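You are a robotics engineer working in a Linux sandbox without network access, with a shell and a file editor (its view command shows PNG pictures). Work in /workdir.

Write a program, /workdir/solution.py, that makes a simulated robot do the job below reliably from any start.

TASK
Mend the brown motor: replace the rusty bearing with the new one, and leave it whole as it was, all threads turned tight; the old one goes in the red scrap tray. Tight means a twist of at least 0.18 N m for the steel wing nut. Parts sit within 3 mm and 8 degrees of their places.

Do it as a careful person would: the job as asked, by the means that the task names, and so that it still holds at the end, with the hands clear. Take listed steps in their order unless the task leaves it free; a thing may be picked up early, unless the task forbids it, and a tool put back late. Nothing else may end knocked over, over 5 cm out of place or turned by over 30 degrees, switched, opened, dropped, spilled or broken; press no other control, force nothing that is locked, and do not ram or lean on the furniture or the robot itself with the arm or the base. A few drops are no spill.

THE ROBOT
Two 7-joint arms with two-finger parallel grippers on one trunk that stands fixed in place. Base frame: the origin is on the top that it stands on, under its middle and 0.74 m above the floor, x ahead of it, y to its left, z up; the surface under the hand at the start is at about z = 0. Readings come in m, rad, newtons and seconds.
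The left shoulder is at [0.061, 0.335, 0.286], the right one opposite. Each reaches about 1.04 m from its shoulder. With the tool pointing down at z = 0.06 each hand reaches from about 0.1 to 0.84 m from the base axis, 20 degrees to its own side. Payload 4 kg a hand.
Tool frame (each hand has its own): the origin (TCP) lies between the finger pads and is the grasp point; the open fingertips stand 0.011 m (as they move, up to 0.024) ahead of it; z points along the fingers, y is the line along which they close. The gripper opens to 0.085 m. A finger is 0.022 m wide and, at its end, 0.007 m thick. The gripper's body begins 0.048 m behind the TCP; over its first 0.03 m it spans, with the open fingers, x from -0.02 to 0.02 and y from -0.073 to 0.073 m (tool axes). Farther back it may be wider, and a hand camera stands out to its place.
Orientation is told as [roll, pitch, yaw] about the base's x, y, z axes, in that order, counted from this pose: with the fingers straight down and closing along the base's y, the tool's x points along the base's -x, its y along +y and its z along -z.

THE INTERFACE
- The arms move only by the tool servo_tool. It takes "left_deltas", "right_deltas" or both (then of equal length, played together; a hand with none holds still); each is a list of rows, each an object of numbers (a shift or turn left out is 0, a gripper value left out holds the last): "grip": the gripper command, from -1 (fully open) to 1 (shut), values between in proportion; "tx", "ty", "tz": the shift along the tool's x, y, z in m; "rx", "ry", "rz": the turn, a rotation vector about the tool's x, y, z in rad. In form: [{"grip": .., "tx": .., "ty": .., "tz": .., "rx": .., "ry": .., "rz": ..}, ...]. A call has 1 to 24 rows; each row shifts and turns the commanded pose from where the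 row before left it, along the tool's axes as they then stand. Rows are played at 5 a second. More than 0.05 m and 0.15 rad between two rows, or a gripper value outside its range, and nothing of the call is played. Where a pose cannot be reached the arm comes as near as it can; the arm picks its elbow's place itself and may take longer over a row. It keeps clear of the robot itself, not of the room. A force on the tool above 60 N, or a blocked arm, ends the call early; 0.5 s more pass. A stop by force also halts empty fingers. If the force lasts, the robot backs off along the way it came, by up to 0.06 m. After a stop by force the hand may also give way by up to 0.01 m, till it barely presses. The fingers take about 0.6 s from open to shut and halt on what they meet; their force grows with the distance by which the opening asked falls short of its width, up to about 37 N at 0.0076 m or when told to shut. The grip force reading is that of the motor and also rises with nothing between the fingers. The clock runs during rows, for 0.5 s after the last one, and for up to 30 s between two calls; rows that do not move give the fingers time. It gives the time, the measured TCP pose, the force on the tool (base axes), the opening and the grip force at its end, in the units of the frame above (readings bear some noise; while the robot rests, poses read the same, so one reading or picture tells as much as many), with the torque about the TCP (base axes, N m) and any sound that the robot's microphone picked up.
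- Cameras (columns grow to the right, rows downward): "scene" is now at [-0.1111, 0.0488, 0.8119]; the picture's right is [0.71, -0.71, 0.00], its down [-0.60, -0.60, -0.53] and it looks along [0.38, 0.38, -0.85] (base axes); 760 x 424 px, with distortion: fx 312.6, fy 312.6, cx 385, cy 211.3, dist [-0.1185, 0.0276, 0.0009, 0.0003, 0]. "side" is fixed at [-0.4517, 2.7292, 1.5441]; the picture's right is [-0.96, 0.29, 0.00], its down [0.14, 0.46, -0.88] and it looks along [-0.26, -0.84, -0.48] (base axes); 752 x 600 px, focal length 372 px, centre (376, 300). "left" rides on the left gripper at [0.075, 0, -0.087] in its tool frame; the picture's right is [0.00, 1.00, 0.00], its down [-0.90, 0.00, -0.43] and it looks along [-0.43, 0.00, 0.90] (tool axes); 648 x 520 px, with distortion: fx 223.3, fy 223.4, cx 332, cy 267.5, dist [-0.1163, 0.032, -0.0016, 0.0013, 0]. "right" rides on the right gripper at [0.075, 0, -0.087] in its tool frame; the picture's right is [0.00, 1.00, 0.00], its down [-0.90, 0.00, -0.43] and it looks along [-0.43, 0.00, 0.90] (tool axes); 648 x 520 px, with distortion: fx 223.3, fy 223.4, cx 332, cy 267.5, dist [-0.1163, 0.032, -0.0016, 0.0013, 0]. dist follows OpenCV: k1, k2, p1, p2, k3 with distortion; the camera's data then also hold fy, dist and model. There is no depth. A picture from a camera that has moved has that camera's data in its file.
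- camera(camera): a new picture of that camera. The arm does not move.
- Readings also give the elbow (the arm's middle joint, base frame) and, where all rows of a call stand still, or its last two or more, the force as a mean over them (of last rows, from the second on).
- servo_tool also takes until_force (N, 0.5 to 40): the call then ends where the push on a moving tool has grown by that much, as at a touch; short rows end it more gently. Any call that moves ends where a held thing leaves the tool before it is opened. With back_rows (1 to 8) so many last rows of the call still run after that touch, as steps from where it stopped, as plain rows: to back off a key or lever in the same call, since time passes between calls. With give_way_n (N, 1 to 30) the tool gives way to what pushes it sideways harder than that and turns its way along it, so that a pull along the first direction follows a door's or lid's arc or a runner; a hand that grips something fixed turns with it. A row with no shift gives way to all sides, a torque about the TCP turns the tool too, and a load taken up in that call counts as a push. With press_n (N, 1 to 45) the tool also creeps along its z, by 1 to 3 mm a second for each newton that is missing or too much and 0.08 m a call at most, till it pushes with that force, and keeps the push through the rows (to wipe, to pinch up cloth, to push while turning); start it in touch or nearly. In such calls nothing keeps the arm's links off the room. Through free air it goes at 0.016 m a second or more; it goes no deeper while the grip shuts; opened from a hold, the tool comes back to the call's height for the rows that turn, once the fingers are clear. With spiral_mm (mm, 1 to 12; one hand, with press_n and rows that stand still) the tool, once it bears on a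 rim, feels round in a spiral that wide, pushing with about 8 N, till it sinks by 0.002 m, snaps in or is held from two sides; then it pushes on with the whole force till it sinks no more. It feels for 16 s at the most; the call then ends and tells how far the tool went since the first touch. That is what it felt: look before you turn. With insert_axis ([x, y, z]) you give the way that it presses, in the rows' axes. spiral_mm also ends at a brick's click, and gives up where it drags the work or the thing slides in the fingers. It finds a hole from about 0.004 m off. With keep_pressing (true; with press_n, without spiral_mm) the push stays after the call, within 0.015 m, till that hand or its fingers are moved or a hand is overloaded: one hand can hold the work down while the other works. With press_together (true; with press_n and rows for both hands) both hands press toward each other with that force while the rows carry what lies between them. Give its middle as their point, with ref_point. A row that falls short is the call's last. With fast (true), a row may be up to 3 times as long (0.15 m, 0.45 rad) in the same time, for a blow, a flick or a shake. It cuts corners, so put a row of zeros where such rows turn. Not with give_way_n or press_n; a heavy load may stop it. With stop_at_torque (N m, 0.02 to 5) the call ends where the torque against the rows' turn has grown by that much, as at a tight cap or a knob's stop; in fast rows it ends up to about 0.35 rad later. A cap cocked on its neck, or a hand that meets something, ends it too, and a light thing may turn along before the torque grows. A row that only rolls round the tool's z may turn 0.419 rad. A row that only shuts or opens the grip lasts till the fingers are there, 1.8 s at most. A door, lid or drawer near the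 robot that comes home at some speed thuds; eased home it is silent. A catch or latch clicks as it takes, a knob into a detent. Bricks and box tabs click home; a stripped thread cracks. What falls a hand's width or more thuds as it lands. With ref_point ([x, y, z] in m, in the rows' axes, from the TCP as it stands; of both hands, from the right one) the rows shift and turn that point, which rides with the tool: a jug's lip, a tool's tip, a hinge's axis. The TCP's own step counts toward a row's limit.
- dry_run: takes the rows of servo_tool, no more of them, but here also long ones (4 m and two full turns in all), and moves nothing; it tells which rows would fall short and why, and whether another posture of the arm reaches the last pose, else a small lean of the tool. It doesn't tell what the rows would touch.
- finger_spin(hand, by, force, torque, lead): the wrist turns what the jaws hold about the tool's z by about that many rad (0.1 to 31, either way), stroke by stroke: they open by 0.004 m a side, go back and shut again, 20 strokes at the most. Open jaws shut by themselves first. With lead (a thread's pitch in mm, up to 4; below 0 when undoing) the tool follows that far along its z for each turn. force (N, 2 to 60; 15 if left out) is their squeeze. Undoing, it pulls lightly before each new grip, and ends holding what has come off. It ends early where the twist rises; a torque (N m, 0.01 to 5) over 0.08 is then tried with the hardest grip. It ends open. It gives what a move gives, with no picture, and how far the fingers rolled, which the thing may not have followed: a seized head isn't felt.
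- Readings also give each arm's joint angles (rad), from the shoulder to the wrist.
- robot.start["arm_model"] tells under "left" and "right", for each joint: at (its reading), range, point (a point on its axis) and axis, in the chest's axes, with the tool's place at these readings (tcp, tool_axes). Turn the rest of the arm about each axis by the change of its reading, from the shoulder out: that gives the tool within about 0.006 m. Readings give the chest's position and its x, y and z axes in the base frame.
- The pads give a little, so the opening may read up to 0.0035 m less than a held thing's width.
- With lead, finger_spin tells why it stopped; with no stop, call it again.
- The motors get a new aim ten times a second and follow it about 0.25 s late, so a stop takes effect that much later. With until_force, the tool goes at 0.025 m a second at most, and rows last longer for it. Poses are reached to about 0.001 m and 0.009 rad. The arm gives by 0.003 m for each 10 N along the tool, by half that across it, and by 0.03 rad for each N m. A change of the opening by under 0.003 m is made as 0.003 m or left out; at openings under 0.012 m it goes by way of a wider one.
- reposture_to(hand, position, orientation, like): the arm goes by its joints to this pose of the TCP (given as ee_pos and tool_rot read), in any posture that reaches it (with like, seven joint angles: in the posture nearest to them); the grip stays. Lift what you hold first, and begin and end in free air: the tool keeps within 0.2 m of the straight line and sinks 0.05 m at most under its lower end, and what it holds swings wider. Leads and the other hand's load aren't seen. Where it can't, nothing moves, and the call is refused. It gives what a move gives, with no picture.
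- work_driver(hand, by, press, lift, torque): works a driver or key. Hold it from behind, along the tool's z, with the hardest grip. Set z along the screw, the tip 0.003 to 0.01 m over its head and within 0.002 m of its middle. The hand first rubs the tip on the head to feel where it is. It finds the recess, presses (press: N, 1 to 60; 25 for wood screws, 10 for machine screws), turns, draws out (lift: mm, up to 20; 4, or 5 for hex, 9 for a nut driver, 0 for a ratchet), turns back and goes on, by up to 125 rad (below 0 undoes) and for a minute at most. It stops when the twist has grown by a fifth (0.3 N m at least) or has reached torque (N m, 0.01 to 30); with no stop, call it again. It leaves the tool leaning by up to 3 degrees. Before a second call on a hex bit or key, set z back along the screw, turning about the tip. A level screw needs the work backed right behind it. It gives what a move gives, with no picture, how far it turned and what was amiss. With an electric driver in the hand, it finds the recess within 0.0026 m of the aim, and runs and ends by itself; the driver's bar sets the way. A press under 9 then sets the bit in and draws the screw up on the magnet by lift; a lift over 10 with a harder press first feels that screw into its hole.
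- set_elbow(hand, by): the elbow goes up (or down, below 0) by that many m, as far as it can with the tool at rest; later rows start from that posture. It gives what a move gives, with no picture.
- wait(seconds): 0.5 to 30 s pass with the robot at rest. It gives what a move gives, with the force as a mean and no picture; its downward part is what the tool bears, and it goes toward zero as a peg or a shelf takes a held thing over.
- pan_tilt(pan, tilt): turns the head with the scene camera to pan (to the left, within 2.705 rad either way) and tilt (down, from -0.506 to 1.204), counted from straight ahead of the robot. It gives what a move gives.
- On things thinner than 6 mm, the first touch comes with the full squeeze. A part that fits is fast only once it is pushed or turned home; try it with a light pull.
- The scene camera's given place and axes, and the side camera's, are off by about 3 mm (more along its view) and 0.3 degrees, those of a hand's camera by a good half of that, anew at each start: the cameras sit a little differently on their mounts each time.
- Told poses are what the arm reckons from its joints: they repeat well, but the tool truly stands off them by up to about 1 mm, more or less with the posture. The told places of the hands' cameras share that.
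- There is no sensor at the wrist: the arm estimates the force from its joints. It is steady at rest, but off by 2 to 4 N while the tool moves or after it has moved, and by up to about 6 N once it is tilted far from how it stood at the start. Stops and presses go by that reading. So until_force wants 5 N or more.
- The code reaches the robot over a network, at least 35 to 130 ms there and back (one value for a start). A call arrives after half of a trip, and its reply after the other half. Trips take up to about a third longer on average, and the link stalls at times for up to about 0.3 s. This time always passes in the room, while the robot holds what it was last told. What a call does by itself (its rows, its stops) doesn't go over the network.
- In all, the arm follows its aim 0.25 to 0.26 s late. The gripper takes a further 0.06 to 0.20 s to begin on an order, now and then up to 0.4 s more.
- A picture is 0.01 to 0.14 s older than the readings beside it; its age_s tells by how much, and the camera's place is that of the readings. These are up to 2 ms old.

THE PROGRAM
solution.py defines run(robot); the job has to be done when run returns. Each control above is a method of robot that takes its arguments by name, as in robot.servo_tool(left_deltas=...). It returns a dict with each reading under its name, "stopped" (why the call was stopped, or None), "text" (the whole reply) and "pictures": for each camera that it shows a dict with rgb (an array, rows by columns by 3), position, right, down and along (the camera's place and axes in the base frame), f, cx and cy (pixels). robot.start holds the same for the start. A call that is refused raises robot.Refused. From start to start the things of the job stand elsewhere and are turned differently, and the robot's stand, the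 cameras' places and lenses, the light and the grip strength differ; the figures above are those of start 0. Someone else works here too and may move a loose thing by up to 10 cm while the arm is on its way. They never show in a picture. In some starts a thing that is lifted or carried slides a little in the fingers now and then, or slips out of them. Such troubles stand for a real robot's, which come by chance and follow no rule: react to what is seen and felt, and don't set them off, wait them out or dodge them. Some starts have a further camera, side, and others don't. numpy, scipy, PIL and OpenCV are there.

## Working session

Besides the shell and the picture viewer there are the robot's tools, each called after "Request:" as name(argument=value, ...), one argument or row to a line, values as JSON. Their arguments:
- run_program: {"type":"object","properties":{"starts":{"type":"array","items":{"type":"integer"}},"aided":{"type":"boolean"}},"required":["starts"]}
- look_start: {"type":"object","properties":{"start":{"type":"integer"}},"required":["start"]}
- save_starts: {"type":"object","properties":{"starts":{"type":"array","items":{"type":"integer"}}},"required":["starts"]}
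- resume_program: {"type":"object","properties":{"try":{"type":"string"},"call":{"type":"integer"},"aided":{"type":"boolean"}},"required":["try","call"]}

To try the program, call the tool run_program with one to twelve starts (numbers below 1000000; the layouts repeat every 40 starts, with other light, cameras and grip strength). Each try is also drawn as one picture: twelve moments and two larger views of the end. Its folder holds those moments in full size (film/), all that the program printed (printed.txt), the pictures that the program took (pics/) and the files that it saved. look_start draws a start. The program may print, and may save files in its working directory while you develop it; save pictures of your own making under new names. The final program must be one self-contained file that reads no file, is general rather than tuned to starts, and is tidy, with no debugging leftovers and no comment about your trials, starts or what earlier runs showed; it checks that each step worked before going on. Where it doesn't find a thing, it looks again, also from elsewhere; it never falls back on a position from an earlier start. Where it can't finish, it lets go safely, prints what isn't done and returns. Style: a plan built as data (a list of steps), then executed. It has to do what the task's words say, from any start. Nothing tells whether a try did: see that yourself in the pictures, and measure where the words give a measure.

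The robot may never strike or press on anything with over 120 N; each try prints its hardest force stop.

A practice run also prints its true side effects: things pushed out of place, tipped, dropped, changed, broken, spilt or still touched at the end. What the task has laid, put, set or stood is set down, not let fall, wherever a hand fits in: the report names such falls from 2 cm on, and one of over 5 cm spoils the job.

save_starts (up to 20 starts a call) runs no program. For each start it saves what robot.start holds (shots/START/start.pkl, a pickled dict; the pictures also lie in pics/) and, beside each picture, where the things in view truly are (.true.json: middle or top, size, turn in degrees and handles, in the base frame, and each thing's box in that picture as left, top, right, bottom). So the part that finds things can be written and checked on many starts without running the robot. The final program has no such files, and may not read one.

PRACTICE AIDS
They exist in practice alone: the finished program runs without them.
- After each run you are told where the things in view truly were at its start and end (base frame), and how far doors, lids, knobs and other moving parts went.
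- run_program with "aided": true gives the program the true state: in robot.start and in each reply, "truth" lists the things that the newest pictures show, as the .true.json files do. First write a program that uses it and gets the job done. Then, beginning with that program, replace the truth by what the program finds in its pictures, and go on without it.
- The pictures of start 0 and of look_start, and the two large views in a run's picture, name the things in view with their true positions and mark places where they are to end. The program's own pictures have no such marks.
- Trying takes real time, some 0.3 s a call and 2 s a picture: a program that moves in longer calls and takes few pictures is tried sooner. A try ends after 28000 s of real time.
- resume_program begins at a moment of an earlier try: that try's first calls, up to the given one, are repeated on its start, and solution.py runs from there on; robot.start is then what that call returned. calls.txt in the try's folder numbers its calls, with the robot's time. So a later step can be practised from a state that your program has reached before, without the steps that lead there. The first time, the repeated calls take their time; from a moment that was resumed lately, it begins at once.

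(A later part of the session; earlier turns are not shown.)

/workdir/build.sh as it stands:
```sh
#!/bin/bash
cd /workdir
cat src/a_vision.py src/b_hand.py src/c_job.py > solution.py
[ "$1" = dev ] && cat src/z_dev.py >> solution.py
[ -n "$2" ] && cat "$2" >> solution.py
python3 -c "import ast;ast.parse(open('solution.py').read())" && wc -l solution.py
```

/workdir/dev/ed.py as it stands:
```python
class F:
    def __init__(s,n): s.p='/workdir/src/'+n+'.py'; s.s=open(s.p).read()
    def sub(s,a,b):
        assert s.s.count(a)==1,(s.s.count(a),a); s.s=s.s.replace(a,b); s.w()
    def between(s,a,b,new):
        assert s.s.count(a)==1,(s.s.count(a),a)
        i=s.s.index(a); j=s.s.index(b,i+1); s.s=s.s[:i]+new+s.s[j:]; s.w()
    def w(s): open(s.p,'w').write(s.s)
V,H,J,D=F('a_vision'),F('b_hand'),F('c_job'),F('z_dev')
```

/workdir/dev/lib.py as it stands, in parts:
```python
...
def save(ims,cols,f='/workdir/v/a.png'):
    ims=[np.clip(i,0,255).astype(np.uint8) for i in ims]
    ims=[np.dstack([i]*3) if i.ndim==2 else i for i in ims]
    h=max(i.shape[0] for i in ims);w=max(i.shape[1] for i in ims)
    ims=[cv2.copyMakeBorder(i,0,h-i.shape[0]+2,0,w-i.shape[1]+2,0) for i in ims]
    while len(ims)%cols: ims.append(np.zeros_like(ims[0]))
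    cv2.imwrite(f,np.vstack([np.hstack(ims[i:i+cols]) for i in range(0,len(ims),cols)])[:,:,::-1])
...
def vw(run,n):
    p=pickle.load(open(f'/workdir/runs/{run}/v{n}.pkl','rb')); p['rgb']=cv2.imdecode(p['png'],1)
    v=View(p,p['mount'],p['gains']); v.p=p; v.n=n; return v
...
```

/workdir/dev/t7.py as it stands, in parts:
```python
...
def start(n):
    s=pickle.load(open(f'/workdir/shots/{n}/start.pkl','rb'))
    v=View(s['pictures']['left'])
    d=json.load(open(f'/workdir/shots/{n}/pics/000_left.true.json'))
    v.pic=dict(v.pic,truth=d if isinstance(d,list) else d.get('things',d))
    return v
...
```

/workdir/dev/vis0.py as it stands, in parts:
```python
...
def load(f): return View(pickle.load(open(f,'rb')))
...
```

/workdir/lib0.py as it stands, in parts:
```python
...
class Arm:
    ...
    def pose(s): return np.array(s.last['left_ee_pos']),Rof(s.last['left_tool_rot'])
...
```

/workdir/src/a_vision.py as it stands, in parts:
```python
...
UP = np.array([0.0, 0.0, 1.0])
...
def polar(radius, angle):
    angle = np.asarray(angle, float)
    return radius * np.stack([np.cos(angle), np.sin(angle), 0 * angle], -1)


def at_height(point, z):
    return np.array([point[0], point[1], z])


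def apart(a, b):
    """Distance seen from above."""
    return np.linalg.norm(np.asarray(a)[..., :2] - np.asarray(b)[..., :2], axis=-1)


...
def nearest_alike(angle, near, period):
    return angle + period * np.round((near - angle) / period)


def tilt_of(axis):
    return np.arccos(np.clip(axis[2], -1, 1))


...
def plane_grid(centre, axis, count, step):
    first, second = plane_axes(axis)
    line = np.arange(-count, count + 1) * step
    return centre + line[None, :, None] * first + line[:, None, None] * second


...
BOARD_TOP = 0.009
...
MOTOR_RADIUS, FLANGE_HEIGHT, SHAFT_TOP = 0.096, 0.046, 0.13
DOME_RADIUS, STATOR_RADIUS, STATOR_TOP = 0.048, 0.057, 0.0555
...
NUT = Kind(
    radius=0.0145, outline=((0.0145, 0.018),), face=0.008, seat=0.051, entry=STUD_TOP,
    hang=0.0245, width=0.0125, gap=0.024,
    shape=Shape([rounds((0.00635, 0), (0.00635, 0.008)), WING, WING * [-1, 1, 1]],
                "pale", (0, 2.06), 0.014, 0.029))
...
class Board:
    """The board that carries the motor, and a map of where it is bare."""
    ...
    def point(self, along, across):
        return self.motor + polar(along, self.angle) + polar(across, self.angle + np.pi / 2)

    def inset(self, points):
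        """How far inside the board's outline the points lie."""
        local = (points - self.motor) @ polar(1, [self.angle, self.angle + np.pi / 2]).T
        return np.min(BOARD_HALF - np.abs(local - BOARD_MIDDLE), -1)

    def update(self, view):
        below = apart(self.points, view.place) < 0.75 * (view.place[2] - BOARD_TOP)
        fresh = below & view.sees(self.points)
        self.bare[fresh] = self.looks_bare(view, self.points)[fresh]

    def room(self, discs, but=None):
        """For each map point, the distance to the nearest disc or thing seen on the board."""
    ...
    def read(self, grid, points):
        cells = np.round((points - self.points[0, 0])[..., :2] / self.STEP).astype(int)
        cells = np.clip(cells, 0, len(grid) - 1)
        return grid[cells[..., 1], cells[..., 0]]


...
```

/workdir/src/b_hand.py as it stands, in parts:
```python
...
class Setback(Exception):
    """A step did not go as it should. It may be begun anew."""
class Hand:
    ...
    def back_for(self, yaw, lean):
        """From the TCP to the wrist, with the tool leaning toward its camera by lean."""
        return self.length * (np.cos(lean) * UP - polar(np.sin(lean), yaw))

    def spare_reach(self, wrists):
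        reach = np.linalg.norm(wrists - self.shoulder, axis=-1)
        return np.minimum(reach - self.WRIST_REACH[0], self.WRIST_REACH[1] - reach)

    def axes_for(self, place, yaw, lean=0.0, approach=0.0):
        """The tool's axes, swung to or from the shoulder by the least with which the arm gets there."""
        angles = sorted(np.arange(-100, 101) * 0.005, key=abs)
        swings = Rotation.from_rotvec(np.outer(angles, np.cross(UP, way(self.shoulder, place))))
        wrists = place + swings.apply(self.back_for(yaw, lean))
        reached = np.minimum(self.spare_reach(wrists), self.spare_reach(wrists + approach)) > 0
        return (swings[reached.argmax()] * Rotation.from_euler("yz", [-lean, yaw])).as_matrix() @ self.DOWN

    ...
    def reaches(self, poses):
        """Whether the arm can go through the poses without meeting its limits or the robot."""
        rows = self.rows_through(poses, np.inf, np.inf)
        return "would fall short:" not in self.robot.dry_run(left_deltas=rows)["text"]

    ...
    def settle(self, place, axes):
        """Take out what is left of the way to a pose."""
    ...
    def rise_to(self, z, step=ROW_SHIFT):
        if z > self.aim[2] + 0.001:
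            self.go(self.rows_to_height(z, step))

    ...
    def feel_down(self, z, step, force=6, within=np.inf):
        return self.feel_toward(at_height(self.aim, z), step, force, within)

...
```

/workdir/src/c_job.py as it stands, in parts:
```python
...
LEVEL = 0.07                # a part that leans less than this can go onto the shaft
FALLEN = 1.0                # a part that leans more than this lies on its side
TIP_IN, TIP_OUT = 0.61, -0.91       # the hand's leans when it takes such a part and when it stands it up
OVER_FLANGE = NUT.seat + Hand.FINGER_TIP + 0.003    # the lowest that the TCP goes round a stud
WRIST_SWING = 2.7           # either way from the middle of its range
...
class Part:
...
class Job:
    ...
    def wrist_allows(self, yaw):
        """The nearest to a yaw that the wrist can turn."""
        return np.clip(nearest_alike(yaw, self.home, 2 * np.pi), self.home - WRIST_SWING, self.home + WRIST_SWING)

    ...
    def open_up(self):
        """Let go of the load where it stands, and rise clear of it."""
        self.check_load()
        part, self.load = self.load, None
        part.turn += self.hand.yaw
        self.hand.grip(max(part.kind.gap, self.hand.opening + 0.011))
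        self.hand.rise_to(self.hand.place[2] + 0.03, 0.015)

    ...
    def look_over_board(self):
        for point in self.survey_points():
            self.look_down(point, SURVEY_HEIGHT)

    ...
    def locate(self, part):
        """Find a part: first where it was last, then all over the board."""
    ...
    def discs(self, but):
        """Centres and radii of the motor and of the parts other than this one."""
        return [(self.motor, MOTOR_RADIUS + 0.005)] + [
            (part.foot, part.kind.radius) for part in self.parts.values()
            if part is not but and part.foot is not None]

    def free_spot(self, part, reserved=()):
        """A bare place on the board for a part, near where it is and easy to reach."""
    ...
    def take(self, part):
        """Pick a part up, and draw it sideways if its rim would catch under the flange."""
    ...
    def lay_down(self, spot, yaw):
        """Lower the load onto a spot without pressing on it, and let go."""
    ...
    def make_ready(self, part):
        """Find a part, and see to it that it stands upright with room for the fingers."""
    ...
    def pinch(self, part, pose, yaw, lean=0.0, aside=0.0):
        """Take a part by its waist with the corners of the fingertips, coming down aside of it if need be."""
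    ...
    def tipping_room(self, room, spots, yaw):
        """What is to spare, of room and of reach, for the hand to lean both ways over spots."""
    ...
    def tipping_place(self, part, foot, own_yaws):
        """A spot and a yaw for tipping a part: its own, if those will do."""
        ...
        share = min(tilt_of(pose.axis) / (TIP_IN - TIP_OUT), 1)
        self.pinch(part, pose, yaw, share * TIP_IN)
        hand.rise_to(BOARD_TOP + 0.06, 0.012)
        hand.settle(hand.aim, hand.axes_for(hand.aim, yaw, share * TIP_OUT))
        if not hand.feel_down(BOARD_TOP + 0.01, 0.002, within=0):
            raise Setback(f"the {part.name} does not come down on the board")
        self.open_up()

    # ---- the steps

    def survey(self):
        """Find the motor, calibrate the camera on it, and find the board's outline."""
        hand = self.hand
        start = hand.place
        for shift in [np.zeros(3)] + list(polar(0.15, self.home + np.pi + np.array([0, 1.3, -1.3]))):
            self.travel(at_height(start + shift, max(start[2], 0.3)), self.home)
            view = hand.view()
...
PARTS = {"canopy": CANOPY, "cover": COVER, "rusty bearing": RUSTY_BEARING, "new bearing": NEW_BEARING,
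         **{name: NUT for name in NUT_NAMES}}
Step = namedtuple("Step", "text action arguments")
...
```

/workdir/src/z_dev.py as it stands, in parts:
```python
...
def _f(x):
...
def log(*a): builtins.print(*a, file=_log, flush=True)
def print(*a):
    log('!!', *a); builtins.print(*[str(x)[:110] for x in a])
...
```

View /workdir/runs/031_start301/film.png

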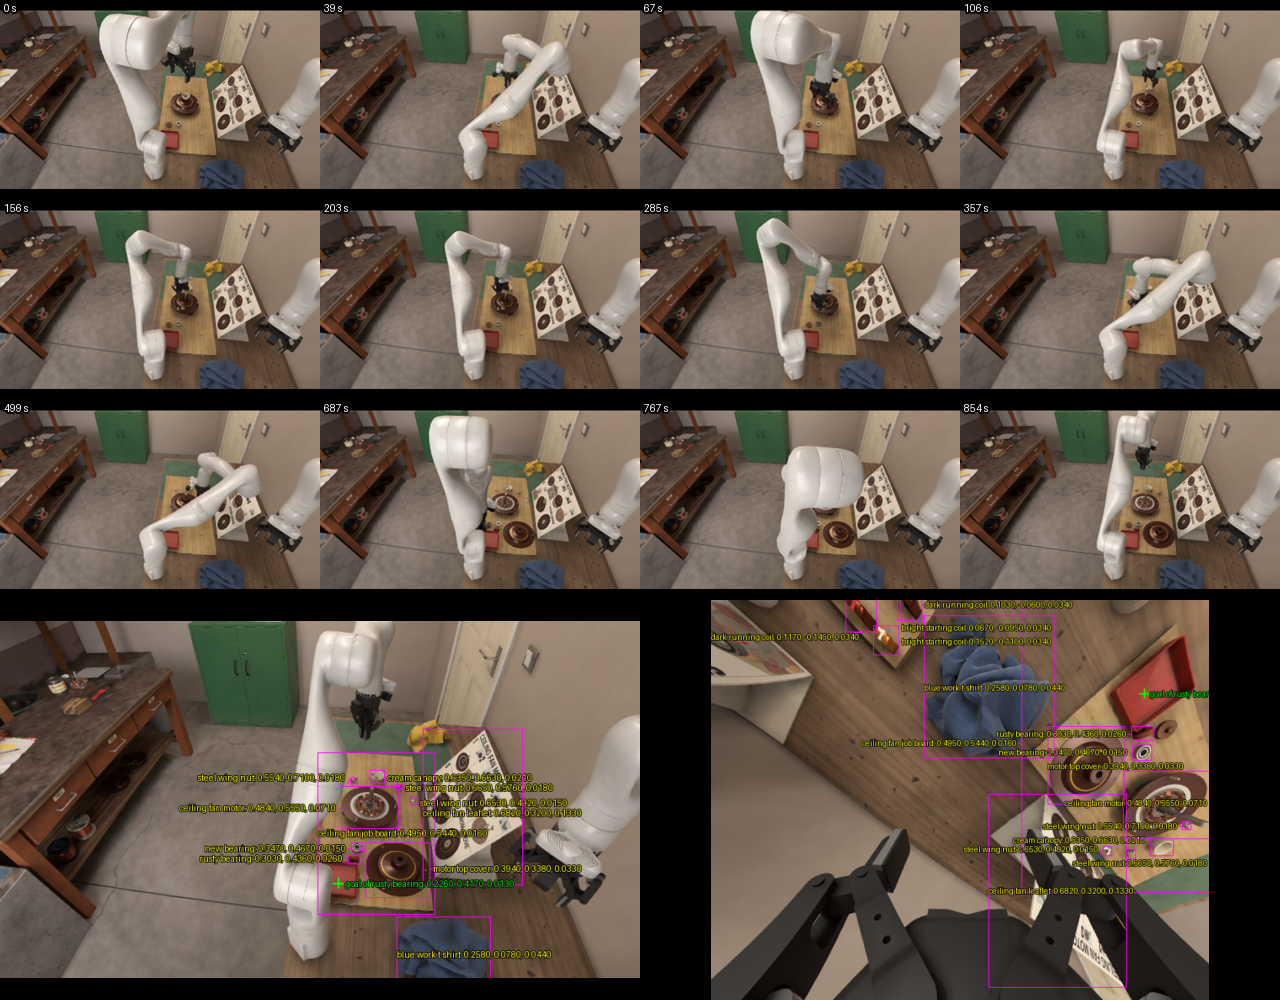

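```bash
cd /workdir; ls dev; cat dev/lib.py; ls runs/031_start301 | grep -v '^v[0-9]' | tr '\n' ' '; grep -l 'state' dev/*.py
```

```text
chaos.py
ed.py
exp_drop.py
exp_drop2.py
exp_post.py
exp_touch.py
lib.py
mock.py
mounts.pkl
slides.py
strokes.py
t1.py
t2.py
t3.py
t4.py
t5.pkl
t5.py
t6.py
t7.py
t8.py
t_spot.py
traystat.py
traystat2.py
traytest.py
trayviews.pkl
u1.py
vis0.py
x_settle.py
import sys,pickle,json,glob,os,time
exec(open('/workdir/src/a_vision.py').read())
np.set_printoptions(precision=2,suppress=True,linewidth=200)
def save(ims,cols,f='/workdir/v/a.png'):
    ims=[np.clip(i,0,255).astype(np.uint8) for i in ims]
    ims=[np.dstack([i]*3) if i.ndim==2 else i for i in ims]
    h=max(i.shape[0] for i in ims);w=max(i.shape[1] for i in ims)
    ims=[cv2.copyMakeBorder(i,0,h-i.shape[0]+2,0,w-i.shape[1]+2,0) for i in ims]
    while len(ims)%cols: ims.append(np.zeros_like(ims[0]))
    cv2.imwrite(f,np.vstack([np.hstack(ims[i:i+cols]) for i in range(0,len(ims),cols)])[:,:,::-1])
def startpic(n):
    s=pickle.load(open(f'/workdir/shots/{n}/start.pkl','rb'))
    d=json.load(open(f'/workdir/shots/{n}/pics/000_left.true.json'))
    return dict(s['pictures']['left'],truth=d if isinstance(d,list) else d.get('things',d))
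def pk(f): return pickle.load(open('/workdir/runs/'+f+'.pkl','rb'))
def truth(p,name): return [t for t in p['truth'] if name in t['name'] and 'centre' in t]
def ortho(v,c,half,res,f='rgb'): return v.sample(f,plane_grid(np.array(c,float),UP,int(half/res),res))[::-1]
def vw(run,n):
    p=pickle.load(open(f'/workdir/runs/{run}/v{n}.pkl','rb')); p['rgb']=cv2.imdecode(p['png'],1)
    v=View(p,p['mount'],p['gains']); v.p=p; v.n=n; return v
def nviews(run): return len(glob.glob(f'/workdir/runs/{run}/v*.pkl'))
def crop(v,pt,half=0.03,size=240,f='rgb'):
    pt=np.array(pt,float); c=v.pixels(pt); h=half/v.pixel_size(pt); s=size/2/h
    M=np.array([[s,0,size/2-s*c[0]],[0,s,size/2-s*c[1]]],float)
    return cv2.warpAffine(v.features[f],M,(size,size),flags=cv2.INTER_CUBIC)
calls.txt film film.png log.txt pics printed.txt solution.py state0.pkl state1.pkl state2.pkl state3.pkl state4.pkl state5.pkl state6.pkl state7.pkl state8.pkl state9.pkl dev/chaos.py
dev/t5.py
dev/t_spot.py
```

```bash
cd /workdir; cat dev/mock.py; cat dev/t_spot.py | head -30; grep -n 'def tipping_room' -A24 src/c_job.py
```

```text
# crude kinematic mock that replays the start picture: only to catch python errors early
import pickle,os,numpy as np
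from scipy.spatial.transform import Rotation as R
os.makedirs('/tmp/mock',exist_ok=True); os.chdir('/tmp/mock')
ns={}; exec(open('/workdir/solution.py').read(),ns)
class Rb:
    class Refused(Exception): pass
    def __init__(s):
        s.start=pickle.load(open('/workdir/shots/2/start.pkl','rb')); s.r=dict(s.start)
        s.start['truth']=pickle.load(open('/workdir/runs/010_start2/b0.pkl','rb'))['truth']
        s.p=np.array(s.r['left_ee_pos']); s.A=np.diag([-1.,1,-1]); s.j=list(s.r['left_joint angles'])
        s.pics=[pickle.load(open(f'/workdir/runs/010_start2/{n}.pkl','rb')) for n in ['over','over','m0','m1','m2','m3','m0','over','over']]; s.k=0
    def out(s,**k):
        return dict(s.r,left_ee_pos=list(s.p),left_tool_rot=list(R.from_matrix(s.A@np.diag([-1.,1,-1])).as_euler('xyz')),stopped=None,text='',**{'left_joint angles':list(s.j)},**k)
    def servo_tool(s,left_deltas,**k):
        assert 1<=len(left_deltas)<=24
        for r in left_deltas:
            t=np.array([r.get(x,0) for x in('tx','ty','tz')]);w=np.array([r.get(x,0) for x in('rx','ry','rz')])
            assert np.linalg.norm(t)<=.05 and (np.linalg.norm(w)<=.15 or abs(w[2])<=.419)
            s.p=s.p+s.A@t; s.A=s.A@R.from_rotvec(w).as_matrix(); s.j[6]+=w[2]
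        return s.out()
    def wait(s,seconds): return s.out()
    def camera(s,camera):
        s.k+=1
        if s.k>14: raise SystemExit
        return dict(s.out(),pictures={'left':dict(s.pics[min(s.k-1,len(s.pics)-1)])})
ns['run'](Rb())
import sys
exec(open('/workdir/dev/lib.py').read())
exec(open('/workdir/src/b_hand.py').read()); exec(open('/workdir/src/c_job.py').read())
class H: shoulder=np.array([0.061,0.335,0.286])
ims=[]
for d in sorted(glob.glob('/workdir/runs/'+sys.argv[1]+'*')):
    r=os.path.basename(d)
    try: st=pickle.load(open(d+'/state1.pkl','rb'))
    except Exception: continue
    job=Job.__new__(Job); job.hand=H; job.motor=st['motor']; job.parts={n:Part(n,k,st['feet'][n]) for n,k in PARTS.items()}
    b=Board.__new__(Board); b.motor=at_height(job.motor,BOARD_TOP); b.points=plane_grid(b.motor,UP,int(0.42/b.STEP),b.STEP); b.bare=np.zeros(b.points.shape[:2],bool); b.angle=st['board']
    job.board=b
    for i in (8,9): b.update(vw(r,i))
    c=job.parts['cover']
    try:
        s=job.free_spot(c); room=b.read(b.room(job.discs(c)),s); print(r,s*1e3,'room %.0f inset %.0f reach %.0f'%(room*1e3,b.inset(s)*1e3,apart(s,H.shoulder)*1e3))
    except Setback as e: print(r,e); s=None
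    im=np.dstack([b.bare*255]*3).astype(np.uint8)
    if s is not None: cv2.circle(im,tuple(int(x) for x in ((s-b.points[0,0])[:2]/b.STEP)),48,(255,0,0),1)
    ims.append(cv2.resize(im[::-1],None,fx=0.6,fy=0.6,interpolation=cv2.INTER_AREA))
save(ims,6)
517:    def tipping_room(self, room, spots, yaw):
518-        """What is to spare, of room and of reach, for the hand to lean both ways over spots."""
519-        board, hand = self.board, self.hand
520-        line = np.stack([spots + polar(out, yaw) for out in np.linspace(-0.12, 0.15, 10)])
521-        spare = [board.read(room, line).min(0) - 0.045, board.inset(line).min(0) + 0.03, board.inset(spots) - 0.07,
522-                 4 * (apart(spots, self.motor) - MOTOR_RADIUS - 0.06)]
523-        spare += [hand.spare_reach(spots + 0.03 * UP + hand.back_for(yaw, lean)) - 0.02 for lean in (TIP_IN, TIP_OUT)]
524-        return np.minimum(np.min(spare, 0), 0.02)
525-
526-    def tipping_place(self, part, foot, own_yaws):
527-        """A spot and a yaw for tipping a part: its own, if those will do."""
528-        hand, spots = self.hand, self.board.points[::5, ::5].reshape(-1, 3)
529-        self.look_over_board()
530-        room = self.board.room(self.discs(part), but=(foot, part.kind.radius + 0.015))
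531-        choices = [(self.tipping_room(room, foot, yaw) + 0.025, foot, yaw)
532-                   for yaw in own_yaws if abs(yaw - self.home) < 1.8]
533-        for yaw in self.home + np.arange(-1.6, 1.61, 0.2):
534-            merit = self.tipping_room(room, spots, yaw) - 0.02 * apart(spots, foot)
535-            choices.append((merit.max(), spots[merit.argmax()], yaw))
536-        for merit, spot, yaw in sorted(choices, key=lambda choice: -choice[0]):
537-            low = at_height(spot, BOARD_TOP + 0.02)
538-            if merit > -0.03 and hand.reaches([(low, hand.axes_for(low, yaw, lean)) for lean in (0, TIP_IN, TIP_OUT)]):
539-                return spot, yaw
540-        raise Setback(f"there is no room to stand the {part.name} up")
541-
```

```bash
cd /workdir; cat > /tmp/e.py <<'E'
exec(open('/workdir/dev/ed.py').read())
J.between('''    def tipping_room(''','''    def tipping_place(''','''    def tipping_room(self, room, spots, yaw):
        """What is to spare, of room and of reach, for the hand to lean both ways over spots.

        The fingers need bare board. The rest of the hand can pass over all but the motor and the cover's dome.
        """
        board, hand = self.board, self.hand
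        line = np.stack([spots + polar(out, yaw) for out in np.linspace(-0.12, 0.15, 10)])
        bare = board.read(room, line) - 0.045
        spare = [2 * bare[3:6].min(0), 0.5 * bare.min(0), board.inset(line).min(0) + 0.03, board.inset(spots) - 0.07,
                 apart(line, self.motor).min(0) - MOTOR_RADIUS - 0.05,
                 apart(line, self.parts["cover"].foot).min(0) - DOME_RADIUS - 0.07,
                 4 * (apart(spots, self.motor) - MOTOR_RADIUS - 0.06)]
        spare += [hand.spare_reach(spots + 0.03 * UP + hand.back_for(yaw, lean)) - 0.02 for lean in (TIP_IN, TIP_OUT)]
        return np.minimum(np.min(spare, 0), 0.02)

''')
E
python3 /tmp/e.py
cat > dev/t_tip.py <<'E'
import sys
exec(open('/workdir/dev/lib.py').read())
exec(open('/workdir/src/b_hand.py').read()); exec(open('/workdir/src/c_job.py').read())
ims=[]
for d in sorted(glob.glob('/workdir/runs/'+sys.argv[1]+'*')):
    r=os.path.basename(d)
    try: st=pickle.load(open(d+'/state9.pkl','rb'))
    except Exception: continue
    class R: start=pickle.load(open('/workdir/shots/0/start.pkl','rb'))
    job=Job(R); job.motor=st['motor']; job.home=st['home']; job.parts={n:Part(n,k,st['feet'][n]) for n,k in PARTS.items()}
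    b=Board.__new__(Board); b.motor=at_height(job.motor,BOARD_TOP); b.points=plane_grid(b.motor,UP,int(0.42/b.STEP),b.STEP); b.bare=np.zeros(b.points.shape[:2],bool); b.angle=st['board']
    job.board=b
    import re
    L=open(d+'/log.txt').read().split('STEP lay the rusty')[0]
    last=int(re.findall(r'PIC v(\d+)',L)[-1])
    for i in range(7,last+1):
        v=vw(r,i); v.motor=job.motor; b.update(v)
    part=job.parts['rusty bearing']; room=b.room(job.discs(part)); spots=b.points[::5,::5].reshape(-1,3)
    M=np.array([job.tipping_room(room,spots,y) for y in job.home+np.arange(-1.6,1.61,0.2)])
    k=np.unravel_index(M.argmax(),M.shape); print(r,'best %.0f'%(M.max()*1e3),spots[k[1]]*1e3,'yaw %.1f'%(k[0]*.2-1.6),'ok cells',(M.max(0)>-0.03).sum())
    im=np.dstack([np.clip(room*4000,0,200)]*3).astype(np.uint8)
    for s,m in zip(spots,M.max(0)):
        if m>-0.03: cv2.circle(im,tuple(int(x) for x in ((s-b.points[0,0])[:2]/b.STEP)),2,(0,255,0) if m>-0.01 else (255,0,0),-1)
    ims.append(cv2.resize(im[::-1],None,fx=0.7,fy=0.7,interpolation=cv2.INTER_AREA))
save(ims,4)
E
python3 dev/t_tip.py 031
```

```text
031_start290 best -26 [626.61 494.11   9.  ] yaw -1.6 ok cells 8
031_start299 best -19 [523.53 405.38   9.  ] yaw 0.4 ok cells 46
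031_start301 best -27 [544.14 415.47   9.  ] yaw -0.2 ok cells 4
031_start307 best -24 [484.28 705.01   9.  ] yaw 0.0 ok cells 12
031_start311 best -23 [685.21 575.17   9.  ] yaw -1.4 ok cells 21
031_start313 best -15 [634.87 524.65   9.  ] yaw 1.4 ok cells 17
031_start318 best -31 [369.87 598.61   9.  ] yaw 1.6 ok cells 0
031_start320 best -24 [483.72 705.23   9.  ] yaw 0.0 ok cells 15
031_start324 best -19 [403.31 285.8    9.  ] yaw 0.2 ok cells 50
031_start327 best -11 [364.74 272.1    9.  ] yaw 1.6 ok cells 104
031_start331 best -15 [518.94 430.9    9.  ] yaw -0.4 ok cells 31
031_start335 best -17 [347.86 258.36   9.  ] yaw 1.2 ok cells 42
```

View /workdir/v/a.png

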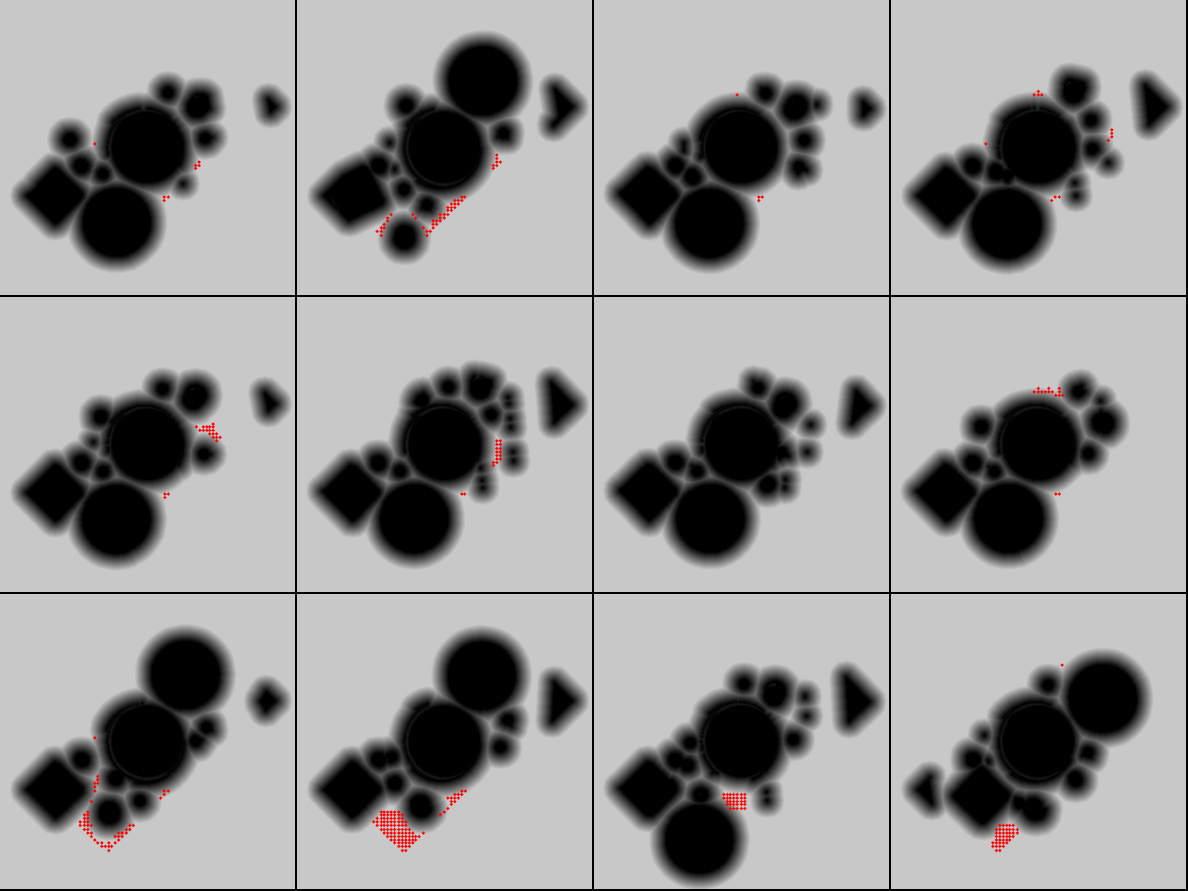

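```bash
cd /workdir; cat > /tmp/e.py <<'E'
exec(open('/workdir/dev/ed.py').read())
J.between('''    def tipping_room(''','''    # ---- the steps''','''    def tipping_room(self, room, spots, yaw, share):
        """What is to spare, of room and of reach, for the hand to lean both ways over spots.

        The fingers need bare board. The rest of the hand can pass over all but the motor and the cover's dome.
        """
        board, hand = self.board, self.hand
        line = np.stack([spots + polar(share * out, yaw) for out in np.linspace(-0.12, 0.15, 10)])
        bare = board.read(room, line) - 0.045
        spare = [2 * bare[3:6].min(0), 0.5 * bare.min(0), board.inset(line).min(0) + 0.03,
                 board.inset(spots) - 0.07, 4 * (apart(spots, self.motor) - MOTOR_RADIUS - 0.055),
                 apart(line, self.motor).min(0) - MOTOR_RADIUS - 0.05,
                 apart(line, self.parts["cover"].foot).min(0) - DOME_RADIUS - 0.07]
        spare += [hand.spare_reach(spots + 0.03 * UP + hand.back_for(yaw, share * lean)) - 0.02
                  for lean in (TIP_IN, TIP_OUT)]
        return np.minimum(np.min(spare, 0), 0.02)

    def tipping_place(self, part, foot, own_yaws, share):
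        """A spot and a yaw for tipping a part: its own, if those will do."""
        hand, spots = self.hand, self.board.points[::5, ::5].reshape(-1, 3)
        self.look_over_board()
        room = self.board.room(self.discs(part), but=(foot, part.kind.radius + 0.015))
        choices = [(self.tipping_room(room, foot, yaw, share) + 0.025, foot, yaw)
                   for yaw in own_yaws if abs(yaw - self.home) < 1.8]
        for yaw in self.home + np.arange(-1.6, 1.61, 0.2):
            merit = self.tipping_room(room, spots, yaw, share) - 0.02 * apart(spots, foot)
            choices.append((merit.max(), spots[merit.argmax()], yaw))
        for merit, spot, yaw in sorted(choices, key=lambda choice: -choice[0]):
            low = at_height(spot, BOARD_TOP + 0.02)
            poses = [(low, hand.axes_for(low, yaw, share * lean)) for lean in (0, TIP_IN, TIP_OUT)]
            if merit > -0.03 and hand.reaches(poses):
                return spot, yaw
        raise Setback(f"there is no room to stand the {part.name} up")

    def stand_up(self, part, pose):
        """Tip a fallen part toward upright, or first carry it to where there is room for that."""
        hand, shape = self.hand, part.kind.shape
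        period = np.pi if shape.reversible else 2 * np.pi
        share = TOPPLE_SHARE if shape.reversible else min(tilt_of(pose.axis) / (TIP_IN - TIP_OUT), 1)
        own_yaw = nearest_alike(pose.heading + np.pi, self.home, period)
        upside_down = tilt_of(pose.axis) > np.pi - LEVEL
        own_yaws = own_yaw + (np.arange(-np.pi, np.pi, 0.2) if upside_down else period * np.array([-1, 0, 1]))
        spot, yaw = self.tipping_place(part, pose.foot, own_yaws, share)
        if spot is not pose.foot:
            flip = np.pi * (abs(own_yaw - self.home) > WRIST_SWING)
            self.pinch(part, pose, self.wrist_allows(own_yaw + flip))
            return self.lay_down(spot, self.wrist_allows(yaw + flip))
        self.pinch(part, pose, yaw, share * TIP_IN)
        hand.rise_to(BOARD_TOP + 0.06, 0.012)
        hand.settle(hand.aim, hand.axes_for(hand.aim, yaw, share * TIP_OUT))
        if not hand.feel_down(BOARD_TOP + 0.01, 0.002, within=0):
            raise Setback(f"the {part.name} does not come down on the board")
        self.open_up()

''')
J.sub('''OVER_FLANGE = NUT.seat''','''TOPPLE_SHARE = 0.45         # of those leans; that much lets a bearing topple from its edge
OVER_FLANGE = NUT.seat''')
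E
python3 /tmp/e.py; sed -i 's/job.tipping_room(room,spots,y)/job.tipping_room(room,spots,y,TOPPLE_SHARE)/' dev/t_tip.py; python3 dev/t_tip.py 031; cat dev/exp_drop.py
```

```text
031_start290 best -7 [576.61 774.11   9.  ] yaw -1.0 ok cells 90
031_start299 best -12 [633.53 535.38   9.  ] yaw -1.4 ok cells 96
031_start301 best -4 [584.14 775.47   9.  ] yaw -0.8 ok cells 68
031_start307 best -9 [694.28 605.01   9.  ] yaw -1.2 ok cells 95
031_start311 best -5 [685.21 595.17   9.  ] yaw 1.6 ok cells 109
031_start313 best -4 [634.87 534.65   9.  ] yaw 1.4 ok cells 53
031_start318 best -20 [369.87 588.61   9.  ] yaw -1.4 ok cells 28
031_start320 best -7 [533.72 725.23   9.  ] yaw -1.2 ok cells 94
031_start324 best -12 [383.31 275.8    9.  ] yaw 0.2 ok cells 111
031_start327 best 2 [334.74 312.1    9.  ] yaw 1.6 ok cells 137
031_start331 best -5 [508.94 430.9    9.  ] yaw -0.6 ok cells 70
031_start335 best -3 [337.86 248.36   9.  ] yaw 0.8 ok cells 108


# ---- experiment: drop parts on purpose, then make them ready
_rng = np.random.default_rng(int.from_bytes(os.urandom(4), 'little'))
def _drop(job, name, height, lean):
    part, hand = job.parts[name], job.hand
    job.take(part)
    yaw = job.home + _rng.uniform(-1.2, 1.2)
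    spot = job.board.point(0.17 + _rng.uniform(-0.01, 0.02), -0.02 + _rng.uniform(-0.03, 0.03))
    place = at_height(spot, BOARD_TOP + height + job.hang)
    job.travel(place, yaw)
    if lean:
        a = np.pi * _rng.integers(2) + (0 if part.kind is NUT else np.pi / 2) + _rng.uniform(-0.4, 0.4)
        way_ = hand.aim_axes @ [np.cos(a), np.sin(a), 0]
        up = place + 0.02 * UP
        hand.go(hand.rows_through([(up, Rotation.from_rotvec(lean * way_).as_matrix() @ hand.aim_axes)]) + [{}])
    job.open_up()
    hand.wait(1.0)
    hand.go(hand.rows_through([(hand.aim + 0.03 * UP, hand.axes_for(hand.aim, yaw))]))
    log('DROPPED', name, height, lean)
def _ready(job, name):
    p = job.make_ready(job.parts[name]); log('READY', name, _f(p))
def _park(job, name):
    job.take(job.parts[name]); job.lay_down(job.board.point(-0.17, -0.1 if 'nut' in name else -0.03), job.home)
def _under(job, name):
    part, hand = job.parts[name], job.hand
    pose = job.make_ready(part)
    outward = polar(1, job.stud_angle + THIRD * (_rng.integers(3) + _rng.uniform(0.15, 0.85)))
    yaw = nearest_alike(angle_of(outward), job.home, np.pi)
    lean = -0.35 * polar(1, yaw) @ outward
    job.take(part); job.lay_down(at_height(job.motor, BOARD_TOP) + 0.135 * outward, job.home + _rng.uniform(-1.5, 1.5) * (part.kind is not NUT) if part.kind is not NUT else yaw + _rng.uniform(-0.5, 0.5))
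    pose = job.locate(part)
    job.pinch(part, pose, yaw, lean)
    hand.play(hand.rows_through([(hand.aim + 0.002 * UP, hand.aim_axes), (hand.aim + 0.002 * UP - _rng.uniform(0.03, 0.045) * outward, hand.aim_axes)], 0.004), until_force=6)
    job.load = None
    hand.grip(part.kind.shape.width + 0.014)
    hand.go(hand.rows_through([(hand.aim + 0.03 * outward, hand.aim_axes), (hand.aim + 0.04 * outward + 0.07 * UP, hand.aim_axes)], 0.01))
    part.foot = at_height(job.motor, BOARD_TOP) + 0.16 * outward
    log('UNDER', name)
N = NUT_NAMES[0]
PLAN = [Step("find the motor", Job.survey, ()), Step("nut off", Job.unscrew, (N,))]
for _i, (_h, _l) in enumerate([(0.065, 0), (0.03, 0.9), (0.03, 0.9)]):
    PLAN += [Step(f"drop nut {_i}", _drop, (N, _h, _l)), Step(f"ready nut {_i}", _ready, (N,))]
PLAN += [Step("nut under", _under, (N,)), Step("ready nut u", _ready, (N,)), Step("park nut", _park, (N,))]
PLAN += [Step("drop canopy", _drop, ("canopy", 0.04, 0.9)), Step("ready canopy", _ready, ("canopy",))]
TRIES = 2
```

```bash
cd /workdir; cat > dev/exp_edge.py <<'E'


# ---- experiment: stand the bearing on its edge, then make it ready
_rng = np.random.default_rng(int.from_bytes(os.urandom(4), 'little'))
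def _edge(job, name):
    part, hand = job.parts[name], job.hand
    job.take(part)
    job.lay_down(job.board.point(-0.2, -0.07) + polar(0.01, _rng.uniform(0, 7)), job.home)
    pose = job.locate(part)
    spot, yaw = job.tipping_place(part, pose.foot, job.home + _rng.uniform(-1.5, 1.5, 4), 1)
    if spot is not pose.foot:
        job.take(part); job.lay_down(spot, job.home); pose = job.locate(part)
    job.pinch(part, pose, yaw, 0.66)
    hand.rise_to(BOARD_TOP + 0.06, 0.012)
    hand.settle(hand.aim, hand.axes_for(hand.aim, yaw, -0.91))
    hand.feel_down(BOARD_TOP + 0.01, 0.002, within=0)
    job.open_up()
    pose = job.locate(part)
    if part.tilt > FALLEN and _rng.random() < 0.6:
        job.pinch(part, pose, nearest_alike(pose.heading, job.home, np.pi))
        part.foot = job.board.point(_rng.choice([-0.15, 0.15]), _rng.uniform(-0.12, 0.08))
        job.lay_down(job.free_spot(part), job.home + _rng.uniform(-1.5, 1.5))
    log('DROPPED', name)
def _ready(job, name):
    p = job.make_ready(job.parts[name]); log('READY', name, _f(p))
PLAN = PLAN[:3]
for _i in range(4):
    PLAN += [Step(f"edge {_i}", _edge, ("new bearing",)), Step(f"ready {_i}", _ready, ("new bearing",))]
TRIES = 3
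E
./build.sh dev dev/exp_edge.py
```

```text
1750 solution.py
```

Request:
run_program(
  starts=[340,341,351,335],
  aided=true,
)

```text
start 340: the program ran to its end; ended at 1111 s after 660 calls; force stops 0; side effects: none; picture: runs/032_start340/film.png
truly, at the start (base frame, m): new bearing middle [0.303, 0.613, 0.01], turned 113.0 degrees; motor top cover middle [0.484, 0.555, 0.072], turned -135.0 degrees; cream canopy middle [0.484, 0.555, 0.108], turned -135.0 degrees; steel wing nut middle [0.546, 0.494, 0.06], turned -135.0 degrees; steel wing nut middle [0.507, 0.639, 0.06], turned -135.0 degrees; steel wing nut middle [0.401, 0.533, 0.06], turned -135.0 degrees; red scrap tray top [0.226, 0.417, 0.013], turned -135.0 degrees; blue work t-shirt middle [0.258, 0.078, 0.044], its own corners (two of the hem, then the upper outer ends) [[0.186, 0.139, 0.003], [0.278, 0.084, 0.002], [0.113, 0.047, 0.012], [0.252, 0.168, 0.001]], the middle of its top edge [0.313, -0.021, 0.004], 12% lying open; ceiling fan motor middle [0.484, 0.555, 0.071], turned -135.0 degrees; bright starting coil middle [0.152, -0.11, 0.034], turned -45.0 degrees; red scrap tray middle [0.226, 0.417, 0.02], turned -135.0 degrees; dark running coil middle [0.103, -0.06, 0.034], turned -45.0 degrees; ceiling fan job board middle [0.495, 0.544, 0.016], turned -135.0 degrees; dark running coil middle [0.117, -0.145, 0.034], turned -45.0 degrees
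truly, at the end (base frame, m): new bearing middle [0.406, 0.345, 0.015], turned -90.0 degrees; motor top cover middle [0.484, 0.555, 0.072], turned -135.0 degrees; cream canopy middle [0.484, 0.555, 0.108], turned -135.0 degrees; steel wing nut middle [0.546, 0.494, 0.06], turned -135.0 degrees; steel wing nut middle [0.401, 0.533, 0.06], turned -135.0 degrees; red scrap tray top [0.226, 0.417, 0.013], turned -135.0 degrees; red scrap tray middle [0.226, 0.417, 0.02], turned -135.0 degrees; ceiling fan motor middle [0.484, 0.555, 0.071], turned -135.0 degrees; blue work t-shirt middle [0.258, 0.078, 0.044], its own corners (two of the hem, then the upper outer ends) [[0.186, 0.139, 0.003], [0.278, 0.084, 0.002], [0.113, 0.047, 0.012], [0.252, 0.168, 0.001]], the middle of its top edge [0.313, -0.021, 0.004], 12% lying open; ceiling fan job board middle [0.495, 0.544, 0.016], turned -135.0 degrees; ceiling fan leaflet middle [0.708, 0.317, 0.133], turned -129.0 degrees; bright starting coil middle [0.152, -0.11, 0.034], turned -45.0 degrees; dark running coil middle [0.103, -0.06, 0.034], turned -45.0 degrees; dark running coil middle [0.117, -0.145, 0.034], turned -45.0 degrees
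edge 1: the fingers missed the new bearing
edge 1: stopped in row 13 (left hand): the held thing left the tool; the commanded pose is now the measured on
freeing the hand: the new bearing slipped out
The motor is mended.

start 341: the program ran to its end; ended at 796 s after 491 calls; force stops 0; side effects: none; picture: runs/032_start341/film.png
truly, at the start (base frame, m): new bearing middle [0.347, 0.467, 0.015], turned 122.0 degrees; motor top cover middle [0.484, 0.555, 0.072], turned -135.0 degrees; cream canopy middle [0.484, 0.555, 0.108], turned -135.0 degrees; steel wing nut middle [0.546, 0.494, 0.06], turned -135.0 degrees; steel wing nut middle [0.507, 0.639, 0.06], turned -135.0 degrees; steel wing nut middle [0.401, 0.533, 0.06], turned -135.0 degrees; red scrap tray top [0.226, 0.417, 0.013], turned -135.0 degrees; blue work t-shirt middle [0.258, 0.078, 0.044], its own corners (two of the hem, then the upper outer ends) [[0.186, 0.139, 0.003], [0.278, 0.084, 0.002], [0.113, 0.047, 0.012], [0.252, 0.168, 0.001]], the middle of its top edge [0.313, -0.021, 0.004], 12% lying open; ceiling fan motor middle [0.484, 0.555, 0.071], turned -135.0 degrees; ceiling fan job board middle [0.495, 0.544, 0.016], turned -135.0 degrees; bright starting coil middle [0.152, -0.11, 0.034], turned -45.0 degrees; dark running coil middle [0.103, -0.06, 0.034], turned -45.0 degrees; red scrap tray middle [0.226, 0.417, 0.02], turned -135.0 degrees; dark running coil middle [0.117, -0.145, 0.034], turned -45.0 degrees; ceiling fan leaflet middle [0.682, 0.32, 0.133], turned -137.0 degrees; bright starting coil middle [0.067, -0.095, 0.034], turned -45.0 degrees
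truly, at the end (base frame, m): new bearing middle [0.41, 0.343, 0.015], turned -17.0 degrees; motor top cover middle [0.484, 0.555, 0.072], turned -135.0 degrees; cream canopy middle [0.484, 0.555, 0.108], turned -135.0 degrees; steel wing nut middle [0.546, 0.494, 0.06], turned -135.0 degrees; steel wing nut middle [0.401, 0.533, 0.06], turned -135.0 degrees; red scrap tray top [0.226, 0.417, 0.013], turned -135.0 degrees; blue work t-shirt middle [0.258, 0.078, 0.044], its own corners (two of the hem, then the upper outer ends) [[0.186, 0.139, 0.003], [0.278, 0.084, 0.002], [0.113, 0.047, 0.012], [0.252, 0.168, 0.001]], the middle of its top edge [0.313, -0.021, 0.004], 12% lying open; red scrap tray middle [0.226, 0.417, 0.02], turned -135.0 degrees; ceiling fan motor middle [0.484, 0.555, 0.071], turned -135.0 degrees; ceiling fan leaflet middle [0.682, 0.32, 0.133], turned -137.0 degrees; ceiling fan job board middle [0.495, 0.544, 0.016], turned -135.0 degrees; bright starting coil middle [0.152, -0.11, 0.034], turned -45.0 degrees; dark running coil middle [0.103, -0.06, 0.034], turned -45.0 degrees; dark running coil middle [0.117, -0.145, 0.034], turned -45.0 degrees; bright starting coil middle [0.067, -0.095, 0.034], turned -45.0 degrees
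The motor is mended.

start 351: the program ran to its end; ended at 1465 s after 876 calls; force stops 2, the hardest at 60 N; side effects: none; picture: runs/032_start351/film.png
truly, at the start (base frame, m): new bearing middle [0.352, 0.633, 0.015], turned 127.0 degrees; motor top cover middle [0.484, 0.555, 0.072], turned -135.0 degrees; cream canopy middle [0.484, 0.555, 0.108], turned -135.0 degrees; steel wing nut middle [0.546, 0.494, 0.06], turned -135.0 degrees; steel wing nut middle [0.507, 0.639, 0.06], turned -135.0 degrees; steel wing nut middle [0.401, 0.533, 0.06], turned -135.0 degrees; red scrap tray top [0.226, 0.417, 0.013], turned -135.0 degrees; blue work t-shirt middle [0.258, 0.078, 0.044], its own corners (two of the hem, then the upper outer ends) [[0.186, 0.139, 0.003], [0.278, 0.084, 0.002], [0.113, 0.047, 0.012], [0.252, 0.168, 0.001]], the middle of its top edge [0.313, -0.021, 0.004], 12% lying open; ceiling fan motor middle [0.484, 0.555, 0.071], turned -135.0 degrees; ceiling fan job board middle [0.495, 0.544, 0.016], turned -135.0 degrees; red scrap tray middle [0.226, 0.417, 0.02], turned -135.0 degrees; bright starting coil middle [0.152, -0.11, 0.034], turned -45.0 degrees; dark running coil middle [0.103, -0.06, 0.034], turned -45.0 degrees; dark running coil middle [0.117, -0.145, 0.034], turned -45.0 degrees; ceiling fan leaflet middle [0.688, 0.305, 0.133], turned -131.0 degrees; bright starting coil middle [0.067, -0.095, 0.034], turned -45.0 degrees
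truly, at the end (base frame, m): new bearing middle [0.375, 0.345, 0.015], turned 100.0 degrees; motor top cover middle [0.484, 0.555, 0.072], turned -135.0 degrees; cream canopy middle [0.484, 0.555, 0.108], turned -135.0 degrees; steel wing nut middle [0.546, 0.494, 0.06], turned -135.0 degrees; steel wing nut middle [0.401, 0.533, 0.06], turned -135.0 degrees; red scrap tray top [0.226, 0.417, 0.013], turned -135.0 degrees; red scrap tray middle [0.226, 0.417, 0.02], turned -135.0 degrees; blue work t-shirt middle [0.258, 0.078, 0.044], its own corners (two of the hem, then the upper outer ends) [[0.186, 0.139, 0.003], [0.278, 0.084, 0.002], [0.113, 0.047, 0.012], [0.252, 0.168, 0.001]], the middle of its top edge [0.313, -0.021, 0.004], 12% lying open; ceiling fan motor middle [0.484, 0.555, 0.071], turned -135.0 degrees; ceiling fan job board middle [0.495, 0.544, 0.016], turned -135.0 degrees; ceiling fan leaflet middle [0.688, 0.305, 0.133], turned -131.0 degrees; bright starting coil middle [0.152, -0.11, 0.034], turned -45.0 degrees; dark running coil middle [0.103, -0.06, 0.034], turned -45.0 degrees; dark running coil middle [0.117, -0.145, 0.034], turned -45.0 degrees; bright starting coil middle [0.067, -0.095, 0.034], turned -45.0 degrees
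edge 1: stopped in row 6 (left hand): the held thing left the tool; the commanded pose is now the measured one
freeing the hand: the new bearing slipped out
edge 2: stopped in row 1 (left hand): the force on the tool passed its limit at 60 N (the readings are from af
edge 2: stopped in row 4 (left hand): the held thing left the tool; the commanded pose is now the measured one
freeing the hand: the new bearing slipped out
edge 3: stopped in row 1 (left hand): the force on the tool passed its limit at 60 N (the readings are from af
The motor is mended.

start 335: the program ran to its end; ended at 214 s after 133 calls; force stops 0; side effects: none; picture: runs/032_start335/film.png
truly, at the start (base frame, m): new bearing middle [0.554, 0.414, 0.015], turned 85.0 degrees; motor top cover middle [0.449, 0.52, 0.072], turned -135.0 degrees; cream canopy middle [0.449, 0.52, 0.108], turned -135.0 degrees; steel wing nut middle [0.51, 0.458, 0.06], turned -135.0 degrees; steel wing nut middle [0.472, 0.603, 0.06], turned -135.0 degrees; steel wing nut middle [0.366, 0.497, 0.06], turned -135.0 degrees; red scrap tray top [0.29, 0.366, 0.013], turned -133.0 degrees; blue work t-shirt middle [0.222, 0.043, 0.044], its own corners (two of the hem, then the upper outer ends) [[0.151, 0.104, 0.003], [0.243, 0.049, 0.002], [0.077, 0.012, 0.012], [0.216, 0.133, 0.001]], the middle of its top edge [0.277, -0.056, 0.004], 12% lying open; ceiling fan motor middle [0.449, 0.52, 0.071], turned -135.0 degrees; ceiling fan job board middle [0.46, 0.509, 0.016], turned -135.0 degrees; red scrap tray middle [0.29, 0.366, 0.02], turned -133.0 degrees
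truly, at the end (base frame, m): new bearing middle [0.427, 0.347, 0.015], turned 109.0 degrees; motor top cover middle [0.449, 0.52, 0.072], turned -135.0 degrees; cream canopy middle [0.449, 0.52, 0.108], turned -135.0 degrees; steel wing nut middle [0.51, 0.458, 0.06], turned -135.0 degrees; steel wing nut middle [0.366, 0.497, 0.06], turned -135.0 degrees; red scrap tray top [0.29, 0.367, 0.013], turned -133.0 degrees; red scrap tray middle [0.29, 0.367, 0.02], turned -133.0 degrees; ceiling fan motor middle [0.449, 0.52, 0.071], turned -135.0 degrees; ceiling fan job board middle [0.46, 0.509, 0.016], turned -135.0 degrees; ceiling fan leaflet middle [0.681, 0.281, 0.133], turned -140.0 degrees; blue work t-shirt middle [0.222, 0.043, 0.044], its own corners (two of the hem, then the upper outer ends) [[0.151, 0.104, 0.003], [0.243, 0.049, 0.002], [0.077, 0.012, 0.012], [0.216, 0.133, 0.001]], the middle of its top edge [0.277, -0.056, 0.004], 12% lying open
edge 0: the new bearing does not come to rest on its spot
edge 0: the new bearing does not come to rest on its spot
edge 0: the new bearing does not come to rest on its spot
Not done: edge 0; ready 0; edge 1; ready 1; edge 2; ready 2; edge 3; ready 3.
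```

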